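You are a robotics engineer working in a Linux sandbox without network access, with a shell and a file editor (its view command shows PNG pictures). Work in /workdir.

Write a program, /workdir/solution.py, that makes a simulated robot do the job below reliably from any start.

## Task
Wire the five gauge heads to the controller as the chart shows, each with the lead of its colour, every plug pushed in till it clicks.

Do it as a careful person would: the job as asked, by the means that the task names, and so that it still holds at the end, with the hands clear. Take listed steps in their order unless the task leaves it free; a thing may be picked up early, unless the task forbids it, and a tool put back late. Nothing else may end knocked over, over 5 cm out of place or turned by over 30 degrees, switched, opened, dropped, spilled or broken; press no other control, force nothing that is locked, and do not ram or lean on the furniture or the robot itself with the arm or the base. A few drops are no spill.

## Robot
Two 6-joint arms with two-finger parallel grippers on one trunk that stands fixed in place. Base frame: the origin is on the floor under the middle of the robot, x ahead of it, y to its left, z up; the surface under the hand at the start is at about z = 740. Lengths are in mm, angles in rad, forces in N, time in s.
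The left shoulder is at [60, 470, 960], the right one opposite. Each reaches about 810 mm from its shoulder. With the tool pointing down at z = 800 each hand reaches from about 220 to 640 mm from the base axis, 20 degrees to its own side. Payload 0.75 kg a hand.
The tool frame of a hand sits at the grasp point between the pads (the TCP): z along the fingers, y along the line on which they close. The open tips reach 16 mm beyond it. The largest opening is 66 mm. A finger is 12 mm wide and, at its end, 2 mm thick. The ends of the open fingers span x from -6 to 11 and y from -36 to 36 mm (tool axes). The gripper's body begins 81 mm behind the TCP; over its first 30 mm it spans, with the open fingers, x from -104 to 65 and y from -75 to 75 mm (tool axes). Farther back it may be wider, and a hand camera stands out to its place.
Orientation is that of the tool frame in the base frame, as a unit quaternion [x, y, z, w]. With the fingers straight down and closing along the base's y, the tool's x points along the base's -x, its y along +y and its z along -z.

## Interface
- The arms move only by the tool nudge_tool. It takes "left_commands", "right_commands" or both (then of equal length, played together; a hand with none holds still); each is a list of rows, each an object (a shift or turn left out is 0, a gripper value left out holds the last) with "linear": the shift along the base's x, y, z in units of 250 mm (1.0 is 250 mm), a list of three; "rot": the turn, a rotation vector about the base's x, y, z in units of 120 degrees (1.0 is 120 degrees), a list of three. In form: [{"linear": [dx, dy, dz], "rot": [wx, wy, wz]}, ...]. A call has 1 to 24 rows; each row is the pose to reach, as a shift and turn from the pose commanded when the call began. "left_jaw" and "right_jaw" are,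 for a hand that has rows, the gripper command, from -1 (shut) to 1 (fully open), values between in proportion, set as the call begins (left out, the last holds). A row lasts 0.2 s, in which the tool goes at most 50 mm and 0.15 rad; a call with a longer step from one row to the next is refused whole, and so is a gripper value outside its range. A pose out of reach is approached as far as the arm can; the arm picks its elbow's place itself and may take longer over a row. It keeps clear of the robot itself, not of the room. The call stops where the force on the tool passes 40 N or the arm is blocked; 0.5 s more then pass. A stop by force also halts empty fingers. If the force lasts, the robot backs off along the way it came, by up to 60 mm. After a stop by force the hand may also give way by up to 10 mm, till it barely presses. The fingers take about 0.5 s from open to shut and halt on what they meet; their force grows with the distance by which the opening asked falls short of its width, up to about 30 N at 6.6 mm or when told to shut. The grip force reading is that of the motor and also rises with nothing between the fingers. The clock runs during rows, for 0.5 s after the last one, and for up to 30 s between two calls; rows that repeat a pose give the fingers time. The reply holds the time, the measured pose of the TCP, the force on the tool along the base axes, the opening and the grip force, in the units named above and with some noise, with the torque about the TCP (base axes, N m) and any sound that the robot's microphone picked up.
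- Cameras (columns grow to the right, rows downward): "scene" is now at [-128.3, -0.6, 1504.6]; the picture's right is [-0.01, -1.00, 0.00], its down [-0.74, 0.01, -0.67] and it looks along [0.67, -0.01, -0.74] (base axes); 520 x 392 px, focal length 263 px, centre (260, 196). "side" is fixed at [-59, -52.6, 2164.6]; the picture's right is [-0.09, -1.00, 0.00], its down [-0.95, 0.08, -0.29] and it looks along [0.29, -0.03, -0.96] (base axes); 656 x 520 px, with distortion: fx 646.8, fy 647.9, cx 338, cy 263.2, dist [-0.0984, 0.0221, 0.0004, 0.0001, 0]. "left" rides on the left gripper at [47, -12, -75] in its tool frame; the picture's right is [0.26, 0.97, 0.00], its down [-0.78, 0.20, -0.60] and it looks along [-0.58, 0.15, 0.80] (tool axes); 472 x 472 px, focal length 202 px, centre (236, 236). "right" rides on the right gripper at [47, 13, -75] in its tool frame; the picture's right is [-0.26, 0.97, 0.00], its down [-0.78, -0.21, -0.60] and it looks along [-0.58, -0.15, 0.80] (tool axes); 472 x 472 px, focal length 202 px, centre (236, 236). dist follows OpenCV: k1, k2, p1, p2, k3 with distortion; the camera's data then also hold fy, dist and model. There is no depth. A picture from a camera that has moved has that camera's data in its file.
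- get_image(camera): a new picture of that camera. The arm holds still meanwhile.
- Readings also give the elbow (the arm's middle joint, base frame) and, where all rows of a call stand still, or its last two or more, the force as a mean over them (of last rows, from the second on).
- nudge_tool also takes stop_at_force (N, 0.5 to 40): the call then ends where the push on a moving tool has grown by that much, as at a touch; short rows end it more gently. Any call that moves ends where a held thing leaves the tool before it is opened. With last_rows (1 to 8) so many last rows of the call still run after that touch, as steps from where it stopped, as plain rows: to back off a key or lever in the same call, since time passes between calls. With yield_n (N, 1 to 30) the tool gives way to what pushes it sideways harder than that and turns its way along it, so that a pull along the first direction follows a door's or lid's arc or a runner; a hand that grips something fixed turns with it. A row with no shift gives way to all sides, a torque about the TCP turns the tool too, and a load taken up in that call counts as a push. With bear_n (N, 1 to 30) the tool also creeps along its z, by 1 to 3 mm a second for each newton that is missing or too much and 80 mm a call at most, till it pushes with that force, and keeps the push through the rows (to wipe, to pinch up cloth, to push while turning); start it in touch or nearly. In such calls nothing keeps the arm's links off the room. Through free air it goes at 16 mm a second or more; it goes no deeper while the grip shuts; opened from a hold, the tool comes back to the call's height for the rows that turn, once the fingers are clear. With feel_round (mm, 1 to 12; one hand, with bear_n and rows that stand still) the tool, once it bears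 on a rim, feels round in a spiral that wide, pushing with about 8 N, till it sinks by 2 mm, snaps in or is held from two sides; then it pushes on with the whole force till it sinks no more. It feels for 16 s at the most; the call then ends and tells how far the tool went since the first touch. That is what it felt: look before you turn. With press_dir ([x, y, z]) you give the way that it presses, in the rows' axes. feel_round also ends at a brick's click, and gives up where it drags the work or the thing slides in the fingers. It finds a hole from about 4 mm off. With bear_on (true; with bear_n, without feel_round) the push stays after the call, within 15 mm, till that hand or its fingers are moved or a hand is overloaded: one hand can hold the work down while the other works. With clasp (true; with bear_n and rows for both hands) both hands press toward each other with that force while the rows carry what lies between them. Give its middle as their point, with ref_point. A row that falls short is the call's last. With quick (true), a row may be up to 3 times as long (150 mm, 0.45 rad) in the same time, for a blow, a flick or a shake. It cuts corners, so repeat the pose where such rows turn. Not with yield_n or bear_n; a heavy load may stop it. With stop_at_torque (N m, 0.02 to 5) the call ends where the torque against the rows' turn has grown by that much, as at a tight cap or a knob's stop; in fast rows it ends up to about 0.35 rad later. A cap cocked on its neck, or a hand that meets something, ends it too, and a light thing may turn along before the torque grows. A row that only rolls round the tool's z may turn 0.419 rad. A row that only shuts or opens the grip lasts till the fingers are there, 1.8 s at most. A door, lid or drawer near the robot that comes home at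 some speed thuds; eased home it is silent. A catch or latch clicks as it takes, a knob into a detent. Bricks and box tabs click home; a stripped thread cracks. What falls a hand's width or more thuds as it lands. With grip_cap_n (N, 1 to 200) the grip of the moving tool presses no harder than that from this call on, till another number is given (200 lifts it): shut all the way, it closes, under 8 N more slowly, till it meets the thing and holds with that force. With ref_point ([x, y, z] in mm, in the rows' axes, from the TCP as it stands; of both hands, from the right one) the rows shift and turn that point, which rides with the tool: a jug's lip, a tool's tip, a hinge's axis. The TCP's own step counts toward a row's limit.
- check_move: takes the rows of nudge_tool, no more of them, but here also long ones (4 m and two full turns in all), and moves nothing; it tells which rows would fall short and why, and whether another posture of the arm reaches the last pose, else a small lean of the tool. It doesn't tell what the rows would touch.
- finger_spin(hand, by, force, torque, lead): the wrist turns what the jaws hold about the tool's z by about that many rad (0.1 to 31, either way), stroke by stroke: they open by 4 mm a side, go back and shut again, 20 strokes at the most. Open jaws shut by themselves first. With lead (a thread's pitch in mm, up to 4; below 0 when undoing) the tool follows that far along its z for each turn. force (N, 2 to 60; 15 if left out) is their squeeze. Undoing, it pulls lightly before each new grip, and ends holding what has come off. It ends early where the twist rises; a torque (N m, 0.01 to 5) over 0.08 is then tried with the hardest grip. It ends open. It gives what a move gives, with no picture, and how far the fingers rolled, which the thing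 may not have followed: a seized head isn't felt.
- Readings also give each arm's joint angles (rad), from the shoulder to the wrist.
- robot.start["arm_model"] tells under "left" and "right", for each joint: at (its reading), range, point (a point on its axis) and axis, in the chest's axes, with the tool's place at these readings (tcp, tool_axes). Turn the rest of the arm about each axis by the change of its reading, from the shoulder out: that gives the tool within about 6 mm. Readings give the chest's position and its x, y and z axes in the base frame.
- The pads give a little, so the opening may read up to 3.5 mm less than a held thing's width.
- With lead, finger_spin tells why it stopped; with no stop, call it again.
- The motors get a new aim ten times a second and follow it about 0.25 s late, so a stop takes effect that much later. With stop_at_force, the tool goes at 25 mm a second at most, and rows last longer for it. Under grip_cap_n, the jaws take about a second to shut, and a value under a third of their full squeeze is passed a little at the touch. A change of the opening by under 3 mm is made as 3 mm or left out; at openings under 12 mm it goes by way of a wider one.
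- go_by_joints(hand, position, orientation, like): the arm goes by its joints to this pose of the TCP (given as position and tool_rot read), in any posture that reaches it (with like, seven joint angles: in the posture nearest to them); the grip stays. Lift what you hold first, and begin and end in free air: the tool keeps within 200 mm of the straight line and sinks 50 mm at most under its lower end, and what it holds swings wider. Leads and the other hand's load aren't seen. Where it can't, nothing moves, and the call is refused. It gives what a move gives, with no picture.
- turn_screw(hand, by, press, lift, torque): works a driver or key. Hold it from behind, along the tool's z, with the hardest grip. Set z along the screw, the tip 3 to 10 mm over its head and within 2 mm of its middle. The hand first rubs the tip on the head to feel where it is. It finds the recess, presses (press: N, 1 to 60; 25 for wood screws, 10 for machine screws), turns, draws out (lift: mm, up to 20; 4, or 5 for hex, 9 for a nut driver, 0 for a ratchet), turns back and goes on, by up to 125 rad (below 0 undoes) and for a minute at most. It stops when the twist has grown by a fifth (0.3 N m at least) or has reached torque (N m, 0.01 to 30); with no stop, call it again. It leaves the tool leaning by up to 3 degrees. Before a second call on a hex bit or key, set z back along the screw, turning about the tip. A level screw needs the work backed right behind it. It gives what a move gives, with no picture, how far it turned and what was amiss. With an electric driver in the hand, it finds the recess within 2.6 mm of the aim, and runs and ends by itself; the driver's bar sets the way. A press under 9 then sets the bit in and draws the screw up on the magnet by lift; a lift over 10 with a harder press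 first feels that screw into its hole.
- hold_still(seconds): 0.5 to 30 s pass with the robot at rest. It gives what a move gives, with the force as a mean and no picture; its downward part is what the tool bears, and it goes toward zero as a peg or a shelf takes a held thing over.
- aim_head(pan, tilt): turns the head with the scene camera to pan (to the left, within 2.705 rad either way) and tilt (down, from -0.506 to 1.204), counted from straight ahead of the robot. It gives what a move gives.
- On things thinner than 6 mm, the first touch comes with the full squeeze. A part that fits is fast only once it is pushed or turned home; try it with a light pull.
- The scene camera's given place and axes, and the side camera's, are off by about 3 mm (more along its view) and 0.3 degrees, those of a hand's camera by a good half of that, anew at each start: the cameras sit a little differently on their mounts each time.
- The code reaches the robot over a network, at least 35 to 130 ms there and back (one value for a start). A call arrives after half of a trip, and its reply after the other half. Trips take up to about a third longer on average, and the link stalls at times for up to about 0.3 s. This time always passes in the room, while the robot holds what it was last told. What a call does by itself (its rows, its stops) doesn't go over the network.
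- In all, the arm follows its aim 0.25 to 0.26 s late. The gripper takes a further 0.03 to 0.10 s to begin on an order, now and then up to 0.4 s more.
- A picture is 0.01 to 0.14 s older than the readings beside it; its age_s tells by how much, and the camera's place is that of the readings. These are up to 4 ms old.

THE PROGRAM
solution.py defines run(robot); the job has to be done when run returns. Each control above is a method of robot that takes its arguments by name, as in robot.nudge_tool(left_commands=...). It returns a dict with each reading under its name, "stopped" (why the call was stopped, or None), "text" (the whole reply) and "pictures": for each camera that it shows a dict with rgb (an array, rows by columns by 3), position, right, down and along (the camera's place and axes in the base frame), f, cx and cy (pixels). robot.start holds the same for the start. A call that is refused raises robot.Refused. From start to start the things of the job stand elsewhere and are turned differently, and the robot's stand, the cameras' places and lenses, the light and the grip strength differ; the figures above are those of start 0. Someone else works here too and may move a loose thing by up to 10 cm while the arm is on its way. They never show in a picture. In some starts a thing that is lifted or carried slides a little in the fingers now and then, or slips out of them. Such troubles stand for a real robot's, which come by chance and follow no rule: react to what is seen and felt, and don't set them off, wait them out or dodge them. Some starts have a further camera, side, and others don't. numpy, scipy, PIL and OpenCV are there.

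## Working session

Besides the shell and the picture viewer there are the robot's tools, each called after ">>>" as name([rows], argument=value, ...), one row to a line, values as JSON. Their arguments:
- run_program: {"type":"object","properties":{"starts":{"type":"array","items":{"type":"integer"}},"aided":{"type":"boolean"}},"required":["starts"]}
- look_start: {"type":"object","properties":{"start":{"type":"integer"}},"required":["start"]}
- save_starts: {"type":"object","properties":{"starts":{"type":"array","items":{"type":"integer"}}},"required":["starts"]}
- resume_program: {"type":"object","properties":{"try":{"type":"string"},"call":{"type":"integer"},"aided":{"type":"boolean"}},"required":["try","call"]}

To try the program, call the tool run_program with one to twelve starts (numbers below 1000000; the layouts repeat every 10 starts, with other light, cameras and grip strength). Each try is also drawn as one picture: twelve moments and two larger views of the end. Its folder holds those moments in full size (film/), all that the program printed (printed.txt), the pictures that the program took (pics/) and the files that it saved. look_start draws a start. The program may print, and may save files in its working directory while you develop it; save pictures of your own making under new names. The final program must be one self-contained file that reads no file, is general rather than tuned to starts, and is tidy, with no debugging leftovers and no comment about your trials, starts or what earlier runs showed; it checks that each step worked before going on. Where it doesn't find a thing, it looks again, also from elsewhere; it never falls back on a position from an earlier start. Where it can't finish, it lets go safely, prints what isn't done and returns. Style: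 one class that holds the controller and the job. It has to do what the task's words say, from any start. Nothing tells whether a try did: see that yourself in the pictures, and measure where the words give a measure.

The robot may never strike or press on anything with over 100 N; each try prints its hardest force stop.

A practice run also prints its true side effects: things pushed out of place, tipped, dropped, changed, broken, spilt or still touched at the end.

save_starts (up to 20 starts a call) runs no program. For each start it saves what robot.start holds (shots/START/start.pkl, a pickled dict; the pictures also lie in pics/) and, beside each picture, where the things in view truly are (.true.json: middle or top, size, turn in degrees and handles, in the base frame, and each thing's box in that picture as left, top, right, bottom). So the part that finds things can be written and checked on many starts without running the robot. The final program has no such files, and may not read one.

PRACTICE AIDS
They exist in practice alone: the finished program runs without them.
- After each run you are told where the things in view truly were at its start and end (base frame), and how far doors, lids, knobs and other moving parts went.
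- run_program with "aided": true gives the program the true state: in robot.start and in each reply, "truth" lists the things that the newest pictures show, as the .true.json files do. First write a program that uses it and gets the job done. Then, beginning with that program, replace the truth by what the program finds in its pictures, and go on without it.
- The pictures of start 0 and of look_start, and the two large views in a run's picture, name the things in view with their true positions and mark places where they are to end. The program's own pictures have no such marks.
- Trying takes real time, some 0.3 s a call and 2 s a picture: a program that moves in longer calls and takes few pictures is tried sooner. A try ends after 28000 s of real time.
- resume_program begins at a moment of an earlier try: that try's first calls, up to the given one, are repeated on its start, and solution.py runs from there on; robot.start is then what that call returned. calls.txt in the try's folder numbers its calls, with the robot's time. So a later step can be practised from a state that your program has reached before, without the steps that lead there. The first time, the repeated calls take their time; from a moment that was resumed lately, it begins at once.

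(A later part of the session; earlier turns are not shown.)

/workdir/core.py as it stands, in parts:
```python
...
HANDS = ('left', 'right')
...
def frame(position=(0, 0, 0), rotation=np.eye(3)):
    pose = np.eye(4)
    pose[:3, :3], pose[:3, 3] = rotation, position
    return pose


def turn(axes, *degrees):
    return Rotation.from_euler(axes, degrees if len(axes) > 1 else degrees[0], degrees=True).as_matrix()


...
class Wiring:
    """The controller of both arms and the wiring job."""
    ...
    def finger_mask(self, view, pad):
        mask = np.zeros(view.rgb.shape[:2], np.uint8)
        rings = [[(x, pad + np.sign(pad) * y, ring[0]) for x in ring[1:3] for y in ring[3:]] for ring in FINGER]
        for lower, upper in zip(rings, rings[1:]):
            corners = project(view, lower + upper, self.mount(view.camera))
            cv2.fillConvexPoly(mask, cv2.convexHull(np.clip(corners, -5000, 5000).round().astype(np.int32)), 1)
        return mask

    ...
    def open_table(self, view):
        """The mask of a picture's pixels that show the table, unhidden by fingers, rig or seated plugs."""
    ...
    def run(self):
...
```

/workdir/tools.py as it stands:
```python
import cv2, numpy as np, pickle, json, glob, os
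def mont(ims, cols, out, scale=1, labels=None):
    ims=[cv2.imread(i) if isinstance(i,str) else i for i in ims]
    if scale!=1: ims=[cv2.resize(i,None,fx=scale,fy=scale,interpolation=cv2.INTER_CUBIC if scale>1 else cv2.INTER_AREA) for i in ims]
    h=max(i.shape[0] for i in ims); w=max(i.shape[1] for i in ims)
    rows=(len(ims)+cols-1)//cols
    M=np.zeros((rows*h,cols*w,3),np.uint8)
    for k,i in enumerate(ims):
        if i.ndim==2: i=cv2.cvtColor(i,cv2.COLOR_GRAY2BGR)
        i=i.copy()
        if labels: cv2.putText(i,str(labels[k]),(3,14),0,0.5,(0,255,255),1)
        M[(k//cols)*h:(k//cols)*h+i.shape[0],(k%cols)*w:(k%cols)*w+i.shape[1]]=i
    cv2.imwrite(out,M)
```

View /workdir/tmp/a.png

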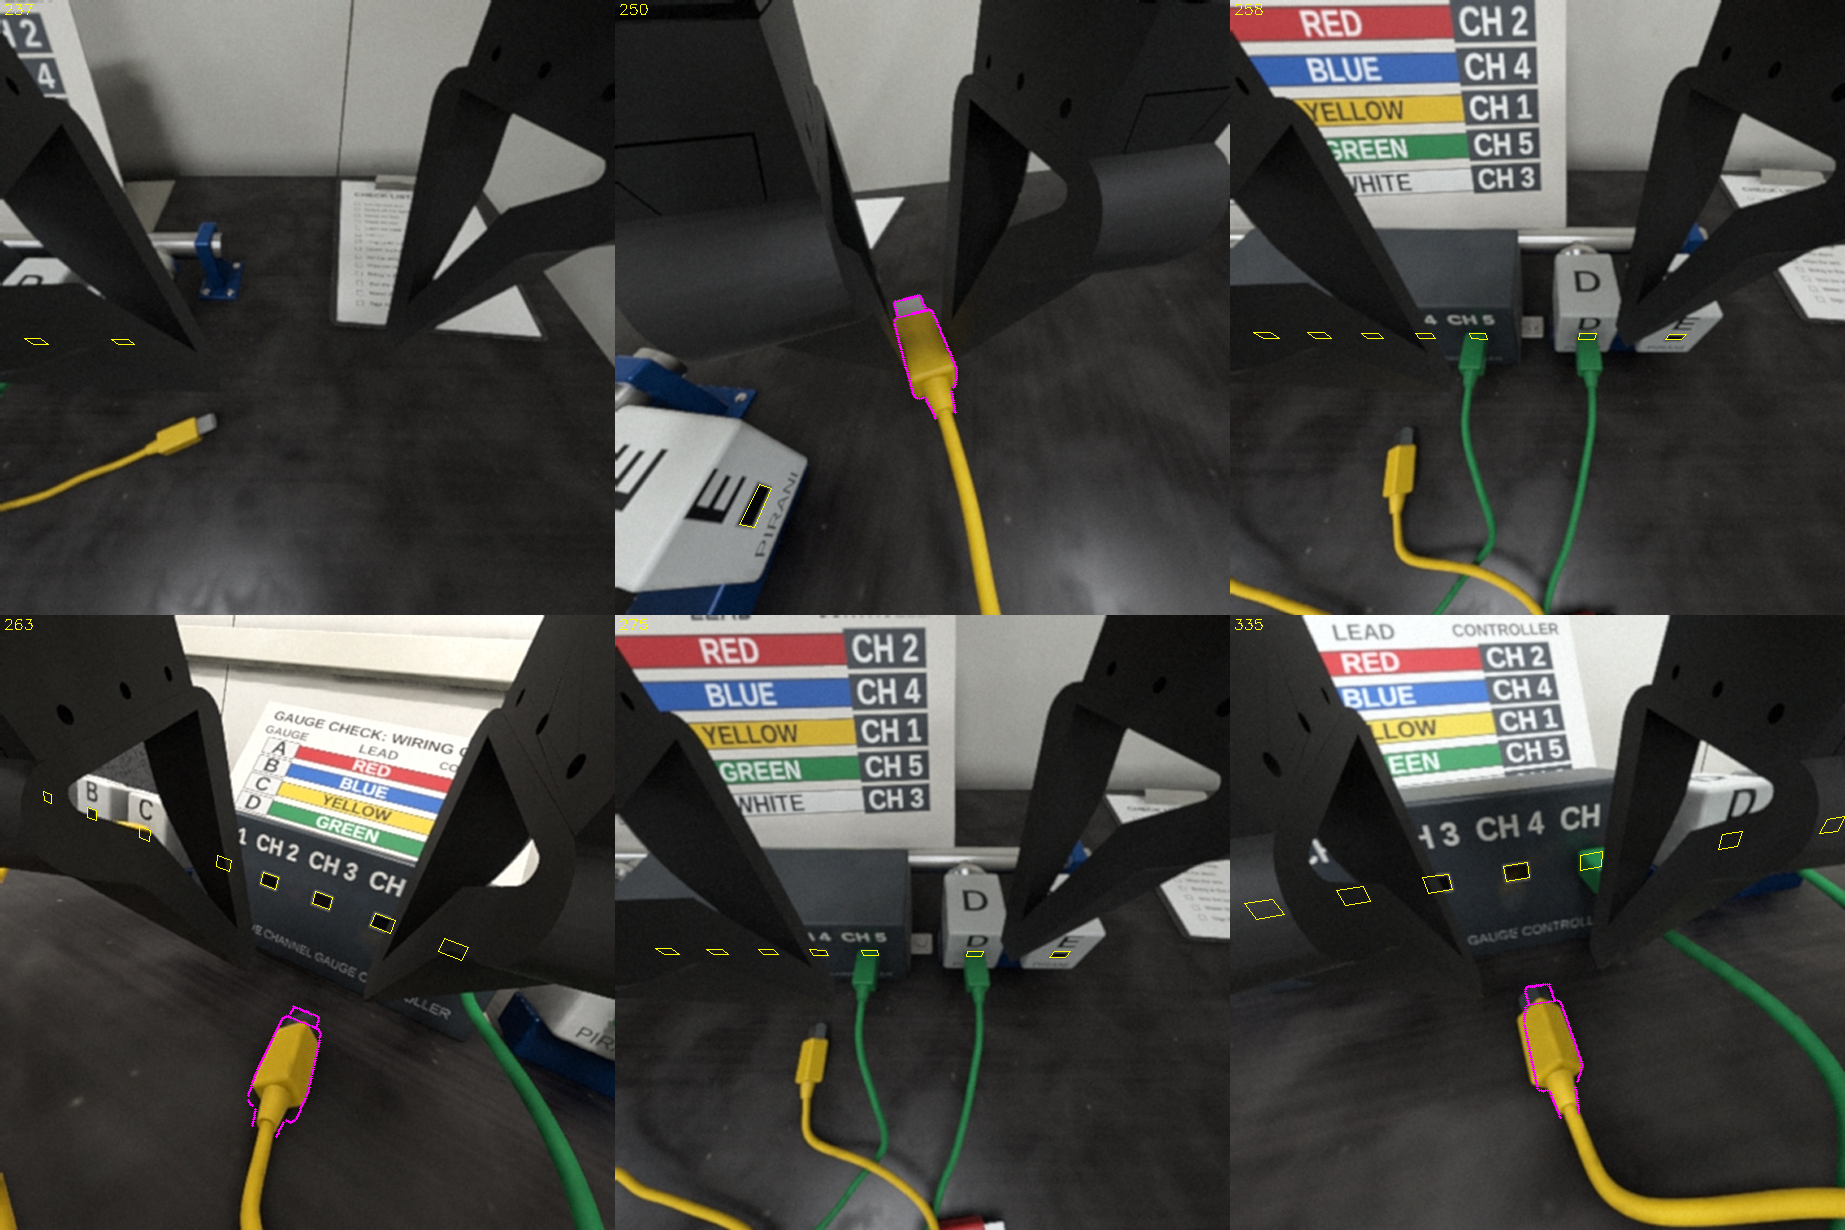

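```bash
cd /workdir
cat > dviews.py <<'E'
from tools import *
from core import *
import core
def load(run):
    """views of a run with their pictures and masks, and a Wiring to work on them"""
    D=pickle.load(open(f'runs/{run}/dump.pkl','rb'))
    class R: pass
    r=R(); r.start=pickle.load(open('shots/0/start.pkl','rb')); w=Wiring(r); w.arms=D['arms']; w.errors=D['errors']; w.rig=D['rig']
    FS=[f for f in sorted(glob.glob(f'runs/{run}/pics/*.png')) if '/000_' not in f]
    FS=FS[-len(D['views']):] if len(FS)>=len(D['views']) else FS
    for v,f in zip(D['views'],FS): v.file=f; v.run=run
    return w,[v for v in D['views'] if hasattr(v,'file')]
def ready(w,v):
    v.rgb=np.ascontiguousarray(cv2.imread(v.file)[...,::-1]); w.errors=v.errors; w.rig=v.rig; w.seated=v.seated
    v.free=np.ones(v.rgb.shape[:2],np.uint8)
    if v.camera in HANDS:
        v.fingers={s:w.finger_mask(v,s*(v.width/2+.3)) for s in(1,-1)}; v.free-=cv2.dilate(v.fingers[1]|v.fingers[-1],np.ones((5,5)))
    return v
def tplugs(v,col=None):
    return [(t['name'].split()[0],frame(np.array(t['centre'],float),turn('z',t['yaw']+90))@frame([-2.6,0,0]),t) for t in v.truth or [] if 'plug' in t['name'] and (col is None or t['name'].startswith(col))]
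E
python - <<'E'
from dviews import *
ims=[];lab=[]
for run,ns in(('012_start6',(51,63,66)),('012_start9',(51,63)),('012_start2',(54,63)),('012_start3',(364,482,526,576,623))):
    w,V=load(run)
    S=[v for v in V if getattr(v,'kind','')=='survey']
    for n in ns:
        v=ready(w,min(S,key=lambda v:abs(v.n-n))); m=w.open_table(v); im=v.rgb[...,::-1].copy()
        c,_=cv2.findContours(m,cv2.RETR_LIST,cv2.CHAIN_APPROX_SIMPLE); cv2.drawContours(im,c,-1,(255,0,255),1)
        ims.append(im[:360][::-1,::-1].copy()); lab.append(run[-1]+':'+str(v.n))
mont(ims,4,'tmp/a.png',1,lab)
E
```

```text
(no output)
```

View /workdir/tmp/a.png

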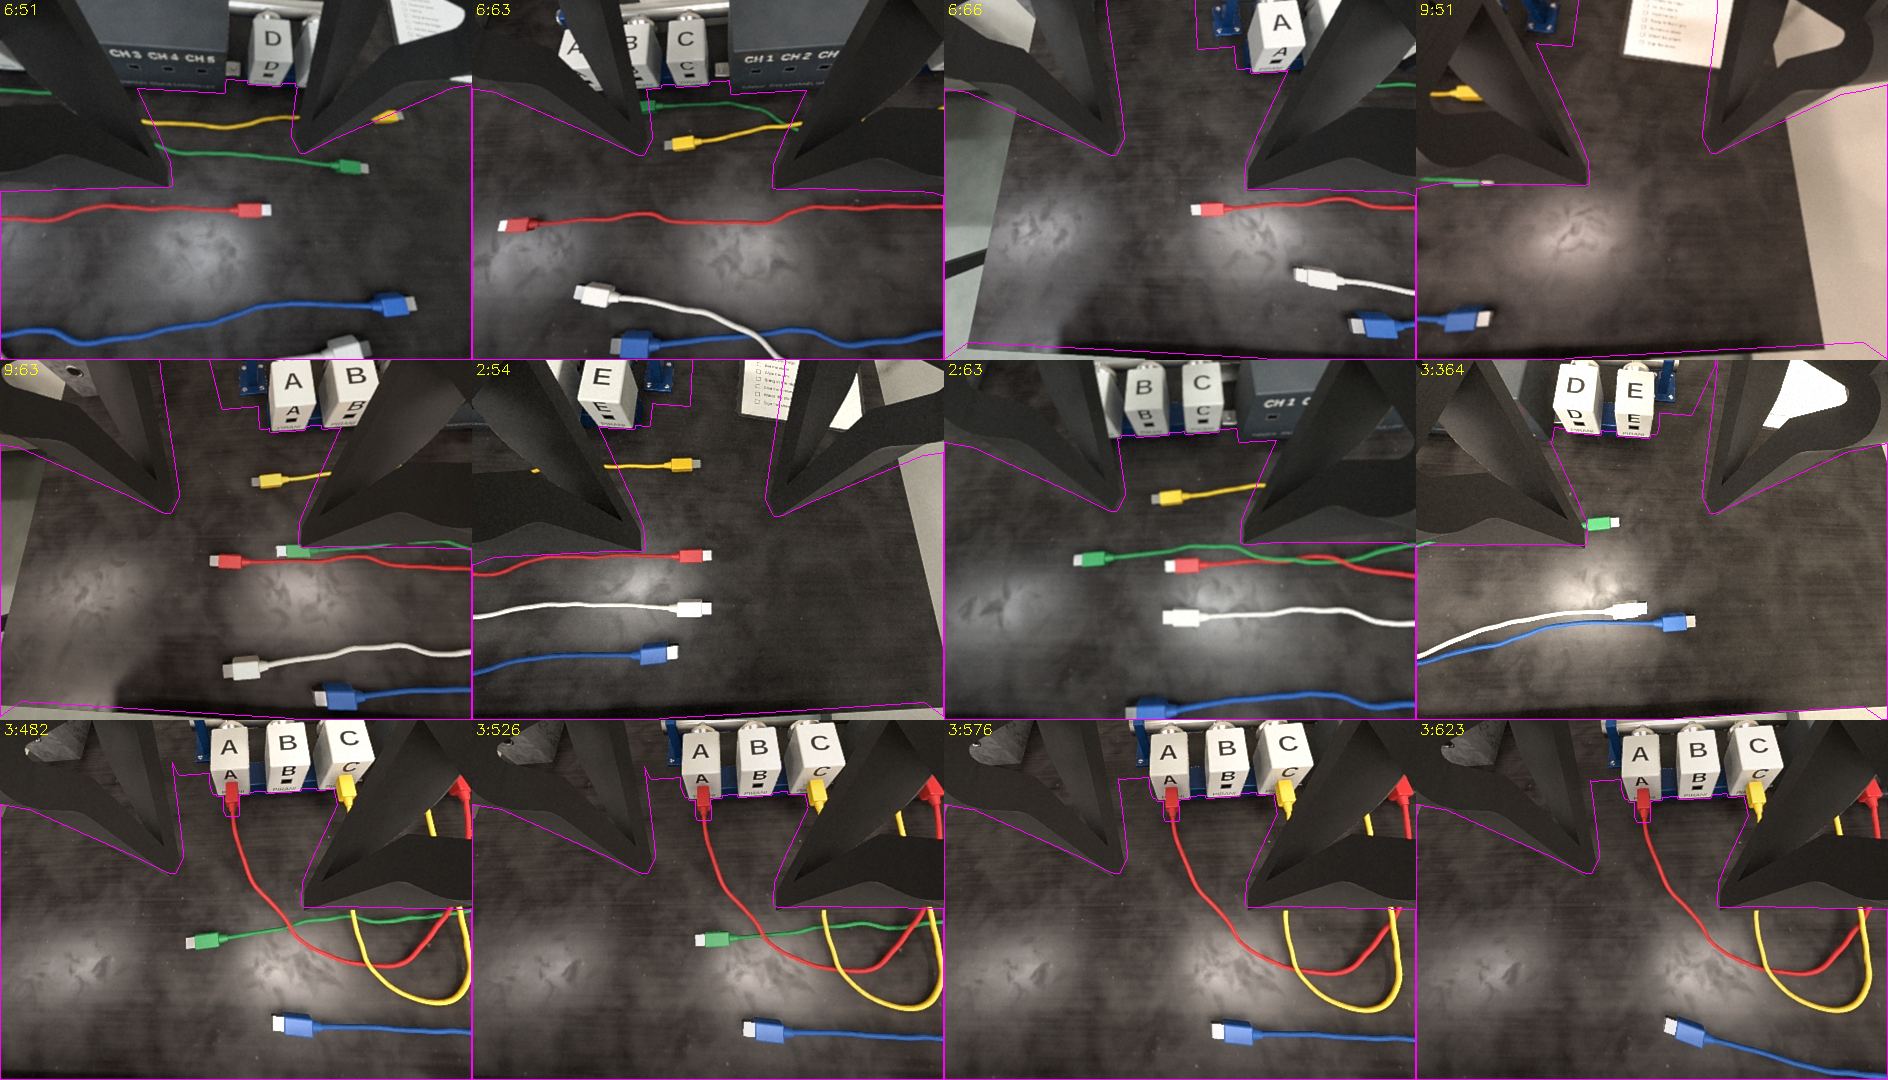

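```bash
cd /workdir && ls && wc -l src/*
```

```text
atlas.py
ba.py
ba2.py
ba3.py
build.py
core.py
dev.py
dviews.py
e1.py
e2.py
e3.py
e4.py
e5.py
e6.py
e7.py
e8.py
e9.py
ecommon.py
front.py
geo.py
ink.png
kin.py
lib.py
mk.sh
pics
plugfit.py
runs
shots
solution.py
src
start0
t1.py
t10.py
t11.py
t12.py
t13.py
t14.py
t15.py
t16.py
t17.py
t18.py
t19.py
t2.py
t20.py
t21.py
t3.py
t4.py
t5.py
t6.py
t7.py
t8.py
t9.py
tmp
tools.py
viewrun.py
  130 src/00_head.py
  199 src/10_arm.py
  311 src/20_see.py
   57 src/25_table.py
  136 src/30_plan.py
  256 src/40_job.py
 1089 total
```

```bash
cd /workdir && cat src/00_head.py src/10_arm.py
```

```text
"""Wire five gauge heads to their controller with two arms and their cameras.

Poses are 4 x 4 matrices in the base frame; lengths are in mm, angles in rad unless
a name says degrees. The rig's frame has its origin in the middle of socket CH3,
x into the sockets and y to the left. A plug's frame has its origin in the middle of
its body, x towards its nose and z across its thin side.
"""
import base64
from types import SimpleNamespace

import cv2
import numpy as np
from scipy.ndimage import gaussian_filter1d
from scipy.optimize import lsq_linear
from scipy.spatial.transform import Rotation

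HANDS = ('left', 'right')
SIDE = {'left': 1, 'right': -1}
JOINTS = [0, 1, 3, 4, 5, 6]

# The bench, the rig and the leads as built.
GAUGES = {'A': 310, 'B': 240, 'C': 170, 'D': -170, 'E': -240}
CHANNELS = {'CH1': 84, 'CH2': 42, 'CH3': 0, 'CH4': -42, 'CH5': -84}
SOCKETS = {**GAUGES, **CHANNELS}
TABLE = 740.
SOCKET_HEIGHT = 55.
BODY = np.array([15., 8., 7.])
NOSE = 11.
TIP = BODY[0] + NOSE
COLOURS = ('red', 'blue', 'yellow', 'green', 'white')
SPAN = 490.  # the farthest that a lead's plugs are taken apart
# What a hand must not touch: boxes in the rig's frame (from, to), and the robot's own front edge (x, z).
RIG_BOXES = [((0, -114, -55), (90, 114, 40)), ((24, -275, -55), (80, 345, -28)), ((65, -335, -55), (200, 405, 45)),
             ((160, -500, -55), (400, 600, 280))] + [((0, y - 23, -25), (70, y + 23, 31)) for y in GAUGES.values()]
LEDGE = (177., 834.)

# The lettering of the rig's front, three pixels to the millimetre, as a PNG.
FRONT_SCALE, FRONT_LEFT, FRONT_TOP = 3., 345., 44.
FRONT_INK = @INK@
# Parts of the front that are matched one by one: y, z, half width, half height.
PATCHES = np.array(
    [p for y in GAUGES.values() for p in
     [(y, 0, 10, 7), (y, 17, 11, 9), (y + 9, -16.5, 9, 5.5), (y - 9, -16.5, 9, 5.5)]]
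    + [p for y in CHANNELS.values() for p in [(y, 0, 10, 8), (y + 6, 24, 12, 8), (y - 12, 24, 7, 8)]]
    + [(y, -39.5, 11, 6) for y in range(90, -91, -20)])

# Sections of a finger along the tool's z: z, x from and to, y from and to beyond its pad.
FINGER = [(16.5, -4, 5.5, 0, 2), (0, -9, 9.5, 0, 9), (-38, -23, 21, 2, 22), (-50, -30, 30, 3, 25),
          (-57, -29, 29, 3, 26), (-60, -23, 22, 4, 26), (-75, -23, 22, 4, 26)]
# The rest of the hand as boxes in the tool's frame: the rail, two cameras and the wrist.
HAND_BOXES = [((-25, -76, -96), (20, 76, -73)), ((40, -30, -90), (65, 30, -68)), ((-110, -28, -140), (-50, 28, -97)),
              ((-35, -35, -200), (35, 35, -96))]
# The joints' stiffness in N mm to the rad, and where to aim beside a socket's middle (y, z), try after try.
STIFFNESS = 1000. * np.array([220, 220, 340, 600, 600, 600])
OFFSETS = [(0, .5), (0, .5), (0, 1.8), (1.3, .5), (-1.3, .5), (0, -1)]
# The left hand's places for looking over the table (x, y, z, yaw, tilt); the first is also where it waits.
LOOKOUTS = [(390, 410, 940, -15, -22), (385, 130, 935, -15, -18), (455, 140, 905, -15, 0), (450, 400, 905, -15, 0)]
SPARE_LOOKOUTS = [(x, y, 865, yaw, tilt) for x, yaw, tilt in ((290, 20, -5), (370, -40, 0), (420, 10, 15))
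                  for y in (500, 350, 200, 50)]
# The map of the table: mm to a cell, and the cells' places.
CELL = 2.
MAP_X, MAP_Y = np.arange(170, 620, CELL), np.arange(-700, 660, CELL)


def frame(position=(0, 0, 0), rotation=np.eye(3)):
    pose = np.eye(4)
    pose[:3, :3], pose[:3, 3] = rotation, position
    return pose


def turn(axes, *degrees):
    return Rotation.from_euler(axes, degrees if len(axes) > 1 else degrees[0], degrees=True).as_matrix()


def apply(pose, points):
    return np.asarray(points, float) @ pose[:3, :3].T + pose[:3, 3]


def inverse(pose):
    return frame(-pose[:3, 3] @ pose[:3, :3], pose[:3, :3].T)


def moved(pose, step):
    """The pose shifted by step[:3] and turned about its own origin by step[3:]."""
    step = np.asarray(step, float)
    rotation = cv2.Rodrigues(step[3:])[0] if len(step) > 3 else np.eye(3)
    return frame(pose[:3, 3] + step[:3], rotation @ pose[:3, :3])


def gap(start, end):
    """The step that moves one pose onto another."""
    rotation = Rotation.from_matrix(end[:3, :3] @ start[:3, :3].T)
    return np.r_[end[:3, 3] - start[:3, 3], rotation.as_rotvec()]


def heading(pose):
    return np.degrees(np.arctan2(pose[1, 0], pose[0, 0]))


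def grid(*axes):
    return np.stack(np.meshgrid(*axes, indexing='ij'), -1).reshape(-1, len(axes))


def tool_frame(position, yaw=0., tilt=0., lean=0.):
    """Fingers down, their ends swung by tilt towards yaw and by lean to its left."""
    return frame(position, turn('ZXY', yaw, lean, -tilt) @ np.diag([-1., 1., -1.]))


def project(view, points, pose=None):
    pose = view.pose if pose is None else pose
    local = (np.asarray(points, float) - pose[:3, 3]) @ pose[:3, :3]
    return local[..., :2] / np.maximum(local[..., 2:], 1e-3) * view.f + view.centre


def pixel_rates(view, points, pose, pivot):
    """How the points' pixels change as they are moved about the pivot: n x 2 x 6."""
    local = (points - pose[:3, 3]) @ pose[:3, :3]
    depth = local[:, 2, None, None]
    rates = view.f / depth * (pose[:3, :2].T - local[:, :2, None] / depth * pose[:3, 2])
    return np.concatenate([rates, np.cross((points - pivot)[:, None], rates)], 2)


def sample(image, pixels):
    return cv2.remap(image, pixels.astype(np.float32), None, cv2.INTER_LINEAR)


def peak(before, at, after):
    return np.clip(0.5 * (before - after) / (before - 2 * at + after - 1e-9), -1, 1)


class Wiring:
    """The controller of both arms and the wiring job."""

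    def __init__(self, robot):
        self.robot = robot
        self.reply = robot.start
        self.clicks = 0
        self.arms = {hand: self.arm_model(hand) for hand in HANDS}
        self.front = self.front_picture()
        self.plug_parts = self.plug_model()
        self.hull, self.hull_side = self.hand_model()
        self.cover = {colour: np.zeros((len(MAP_X), len(MAP_Y)), np.float32) for colour in COLOURS}
        self.loose = []
        self.seated = {}
        self.failed = {colour: [] for colour in COLOURS}
        self.sightings = []
        self.errors = np.zeros(40)
        self.errors_prior = np.zeros(40)
        self.spread = np.r_[10, 12, 3, .015, [.04] * 4, 2 * ([.04] * 6 + [1.5] * 3 + [.003] * 3 + [2.] * 3 + [0])]
        self.rig = None

    # ----------------------------------------------------------------- the arms

    def arm_model(self, hand):
        start = self.robot.start
        model = start['arm_model'][hand]
        chest = frame(start['chest position'], Rotation.from_matrix(np.array(start['chest axes']).T).as_matrix())
        axes = np.array(model['axis'])[JOINTS] @ chest[:3, :3].T
        tool = self.read_tool(hand)
        arm = SimpleNamespace(
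            rest=np.array(model['at'])[JOINTS], limits=np.array(model['range'])[JOINTS],
            points=apply(chest, np.array(model['point'])[JOINTS]),
            axes=axes / np.linalg.norm(axes, axis=1)[:, None],
            tool=chest @ frame(model['tcp'], Rotation.from_matrix(np.array(model['tool_axes']).T).as_matrix()),
            mount=inverse(tool) @ self.camera_pose(start['pictures'][hand]),
            errors=slice(8, 23) if hand == 'left' else slice(24, 39),
            lag=np.array([[-2, -40, -12, 0, -3, 0], [2, -5, 0, 0, -3, 0]]) / 1000,
            way=np.ones(6), command=tool, width=start[hand + '_grip_width'])
        arm.joints = arm.rest.copy()
        arm.aim = arm.rest.copy()
        return arm

    def read_tool(self, hand):
        return frame(self.reply[hand + '_position'], Rotation.from_quat(self.reply[hand + '_tool_rot']).as_matrix())

    def forward(self, hand, joints):
        """The tool's pose at these joint angles, and its rates of change with them."""
        arm = self.arms[hand]
        rotation, shift = np.eye(3), np.zeros(3)
        axes, points = np.empty((6, 3)), np.empty((6, 3))
        for k in range(6):
            axes[k], points[k] = rotation @ arm.axes[k], rotation @ arm.points[k] + shift
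            rotation = rotation @ cv2.Rodrigues(arm.axes[k] * (joints[k] - arm.rest[k]))[0]
            shift = points[k] - rotation @ arm.points[k]
        pose = frame(shift, rotation) @ arm.tool
        return pose, np.vstack([np.cross(axes, pose[:3, 3] - points).T, axes.T])

    def solve_joints(self, hand, pose, joints, model=None):
        """Joint angles near the given ones for a pose, and by how much they miss it."""
        model = model or self.forward
        limits = self.arms[hand].limits
        weight = np.array([1, 1, 1, 200, 200, 200.])
        for _ in range(30):
            reached, rates = model(hand, joints)[:2]
            miss = gap(reached, pose) * weight
            if np.abs(miss).max() < 0.01:
                break
            rates = rates * weight[:, None]
            step = np.linalg.solve(rates.T @ rates + 4 * np.eye(6), rates.T @ miss)
            joints = np.clip(joints + step * min(1, 0.4 / np.abs(step).max()), limits[:, 0], limits[:, 1])
        return joints, np.linalg.norm(miss)

    def true_forward(self, hand, joints):
        """As forward, with the errors that the cameras have found; also the joints' loads."""
        errors = self.errors[self.arms[hand].errors]
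        pose, rates = self.forward(hand, joints)
        load = (rates[2] + np.cross(rates[3:].T, -110 * pose[:3, 2])[:, 2])[1:5] / 1000
        pose, rates = self.forward(hand, joints + errors[:6] + np.r_[0, self.errors[4:8] * load, 0])
        return moved(pose, errors[12:15]), rates, load

    def tool(self, hand):
        return self.true_forward(hand, self.arms[hand].joints)[0]

    def mount(self, hand):
        arm = self.arms[hand]
        return moved(arm.mount, self.errors[arm.errors][6:12])

    def call(self, control, **arguments):
        """Run one of the robot's controls and take in its readings."""
        self.reply = getattr(self.robot, control)(**arguments)
        self.clicks += any(word in str(self.reply.get('heard')) for word in ('snap', 'click'))
        for hand, arm in self.arms.items():
            joints = np.array(self.reply[hand + '_joint angles'])[JOINTS]
            pose, rates = self.forward(hand, joints)
            weight = np.array([12, 12, 12, 1500, 1500, 1500.])
            rates = rates * weight[:, None]
            miss = gap(pose, self.read_tool(hand)) * weight
            arm.joints = joints + np.linalg.solve(rates.T @ rates + 1600. ** 2 * np.eye(6), rates.T @ miss)
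            arm.width = self.reply[hand + '_grip_width']

    def wait(self, seconds=0.5):
        self.call('hold_still', seconds=seconds)

    def send(self, hand, poses, opening=None, **options):
        """Command these poses of the read tool in turn; tell whether the arm went unstopped."""
        arm = self.arms[hand]
        if opening is not None:
            options[hand + '_jaw'] = float(np.clip(opening / 33 - 1, -1, 1))
        for first in range(0, len(poses), 24):
            part = poses[first:first + 24]
            steps = [gap(arm.command, pose) for pose in part]
            rows = [{'linear': (s[:3] / 250).tolist(), 'rot': (s[3:] / np.radians(120)).tolist()} for s in steps]
            self.call('nudge_tool', **{hand + '_commands': rows}, **options)
            if self.reply['stopped'] or 'out of reach' in self.reply['text']:
                self.recover(hand)
                return False
            arm.command = part[-1]
            for pose in part[2::3] + part[-1:]:
                arm.aim = self.solve_joints(hand, pose, arm.aim)[0]
        return True

    def aim_at(self, hand, aim):
        """Command these joint angles, near the present ones; tell whether the arm went unstopped."""
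        arm = self.arms[hand]
        arm.aim = np.clip(aim, arm.limits[:, 0] + 0.005, arm.limits[:, 1] - 0.005)
        arm.command = self.forward(hand, arm.aim)[0]
        self.call('go_by_joints', hand=hand, position=arm.command[:3, 3].tolist(), like=np.insert(arm.aim, 2, 0).tolist(),
                  orientation=Rotation.from_matrix(arm.command[:3, :3]).as_quat().tolist())
        return not self.reply['stopped']

    def recover(self, hand):
        """Command the pose that the arm has, so that it presses on nothing and the command is known."""
        arm = self.arms[hand]
        self.aim_at(hand, arm.joints + arm.lag.mean(0))

    @staticmethod
    def line(start, end, pace=40., least=1):
        step = gap(start, end)
        count = int(np.ceil(max(np.linalg.norm(step[:3]) / pace, np.linalg.norm(step[3:]) / 0.13, least)))
        return [moved(start, step * k / count) for k in range(1, count + 1)]

    def swing(self, hand, start, end, hop, pace, model):
        """Poses along a straight way of the joints, lifted by hop in the middle."""
        def poses(count):
            return [moved(model(hand, start + (end - start) * share)[0], [0, 0, hop * np.sin(np.pi * share)])
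                    for share in np.linspace(0, 1, count + 1)]

        trial = poses(20)
        steps = np.array([gap(*pair) for pair in zip(trial, trial[1:])])
        rows = max(np.linalg.norm(steps[:, :3], axis=1).max() / pace, np.linalg.norm(steps[:, 3:], axis=1).max() / 0.13)
        return poses(int(20 * rows) + 1)[1:]

    def drive(self, hand, joints, opening=None, pace=40., least=1, hop=None):
        """Bring the joints to these readings, allowing for and learning their friction."""
        arm = self.arms[hand]
        before = arm.joints
        need = joints - before
        moving = np.abs(need) > 0.0004
        way = np.where(moving, np.sign(need), arm.way)
        side = (way > 0).astype(int), np.arange(6)
        aim = np.where(moving, joints + arm.lag[side], arm.aim)
        aim = np.clip(aim, arm.limits[:, 0] + 0.005, arm.limits[:, 1] - 0.005)
        if hop is None:
            path = self.line(arm.command, self.forward(hand, aim)[0], pace, least)
        else:
            path = self.swing(hand, arm.aim, aim, hop, pace, self.forward)
        if not self.send(hand, path, opening):
            return False
        went = (arm.joints - before) * way
        surprise = arm.aim - arm.joints - arm.lag[side]
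        gain = np.where(went > 0.001, [.5, .7, .5, .3, .3, .3], [.7, 1, .7, .3, .3, .3]) * moving
        change = np.clip(gain * surprise, -0.02, 0.02)
        arm.lag[side] += change
        arm.lag[1 - side[0], side[1]] += change * [.5, 0, .3, 1, 1, 1]
        arm.way = way
        return True

    def joints_for(self, hand, pose, joints=None):
        """The readings at which the tool truly has this pose, or None if there are none."""
        joints = self.arms[hand].joints if joints is None else joints
        start = self.true_forward(hand, joints)[0]
        for between in self.line(start, pose, 120.)[2:-1:3] + [pose]:
            joints, miss = self.solve_joints(hand, between, joints, self.true_forward)
        return joints if miss < 1 else None

    def go(self, hand, pose, opening=None, pace=40., within=None):
        """Move the tool straight to a true pose, and correct it till it is within so many mm."""
        for attempt in range(4):
            joints = self.joints_for(hand, pose)
            if joints is None or not self.drive(hand, joints, opening, pace, 1 + (attempt > 0)):
                return False
            if within is None or np.linalg.norm(gap(self.tool(hand), pose)[:3]) < within:
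                break
        return True

    def grip(self, hand, opening):
        self.send(hand, [self.arms[hand].command] * 2, opening)
        return self.arms[hand].width
```

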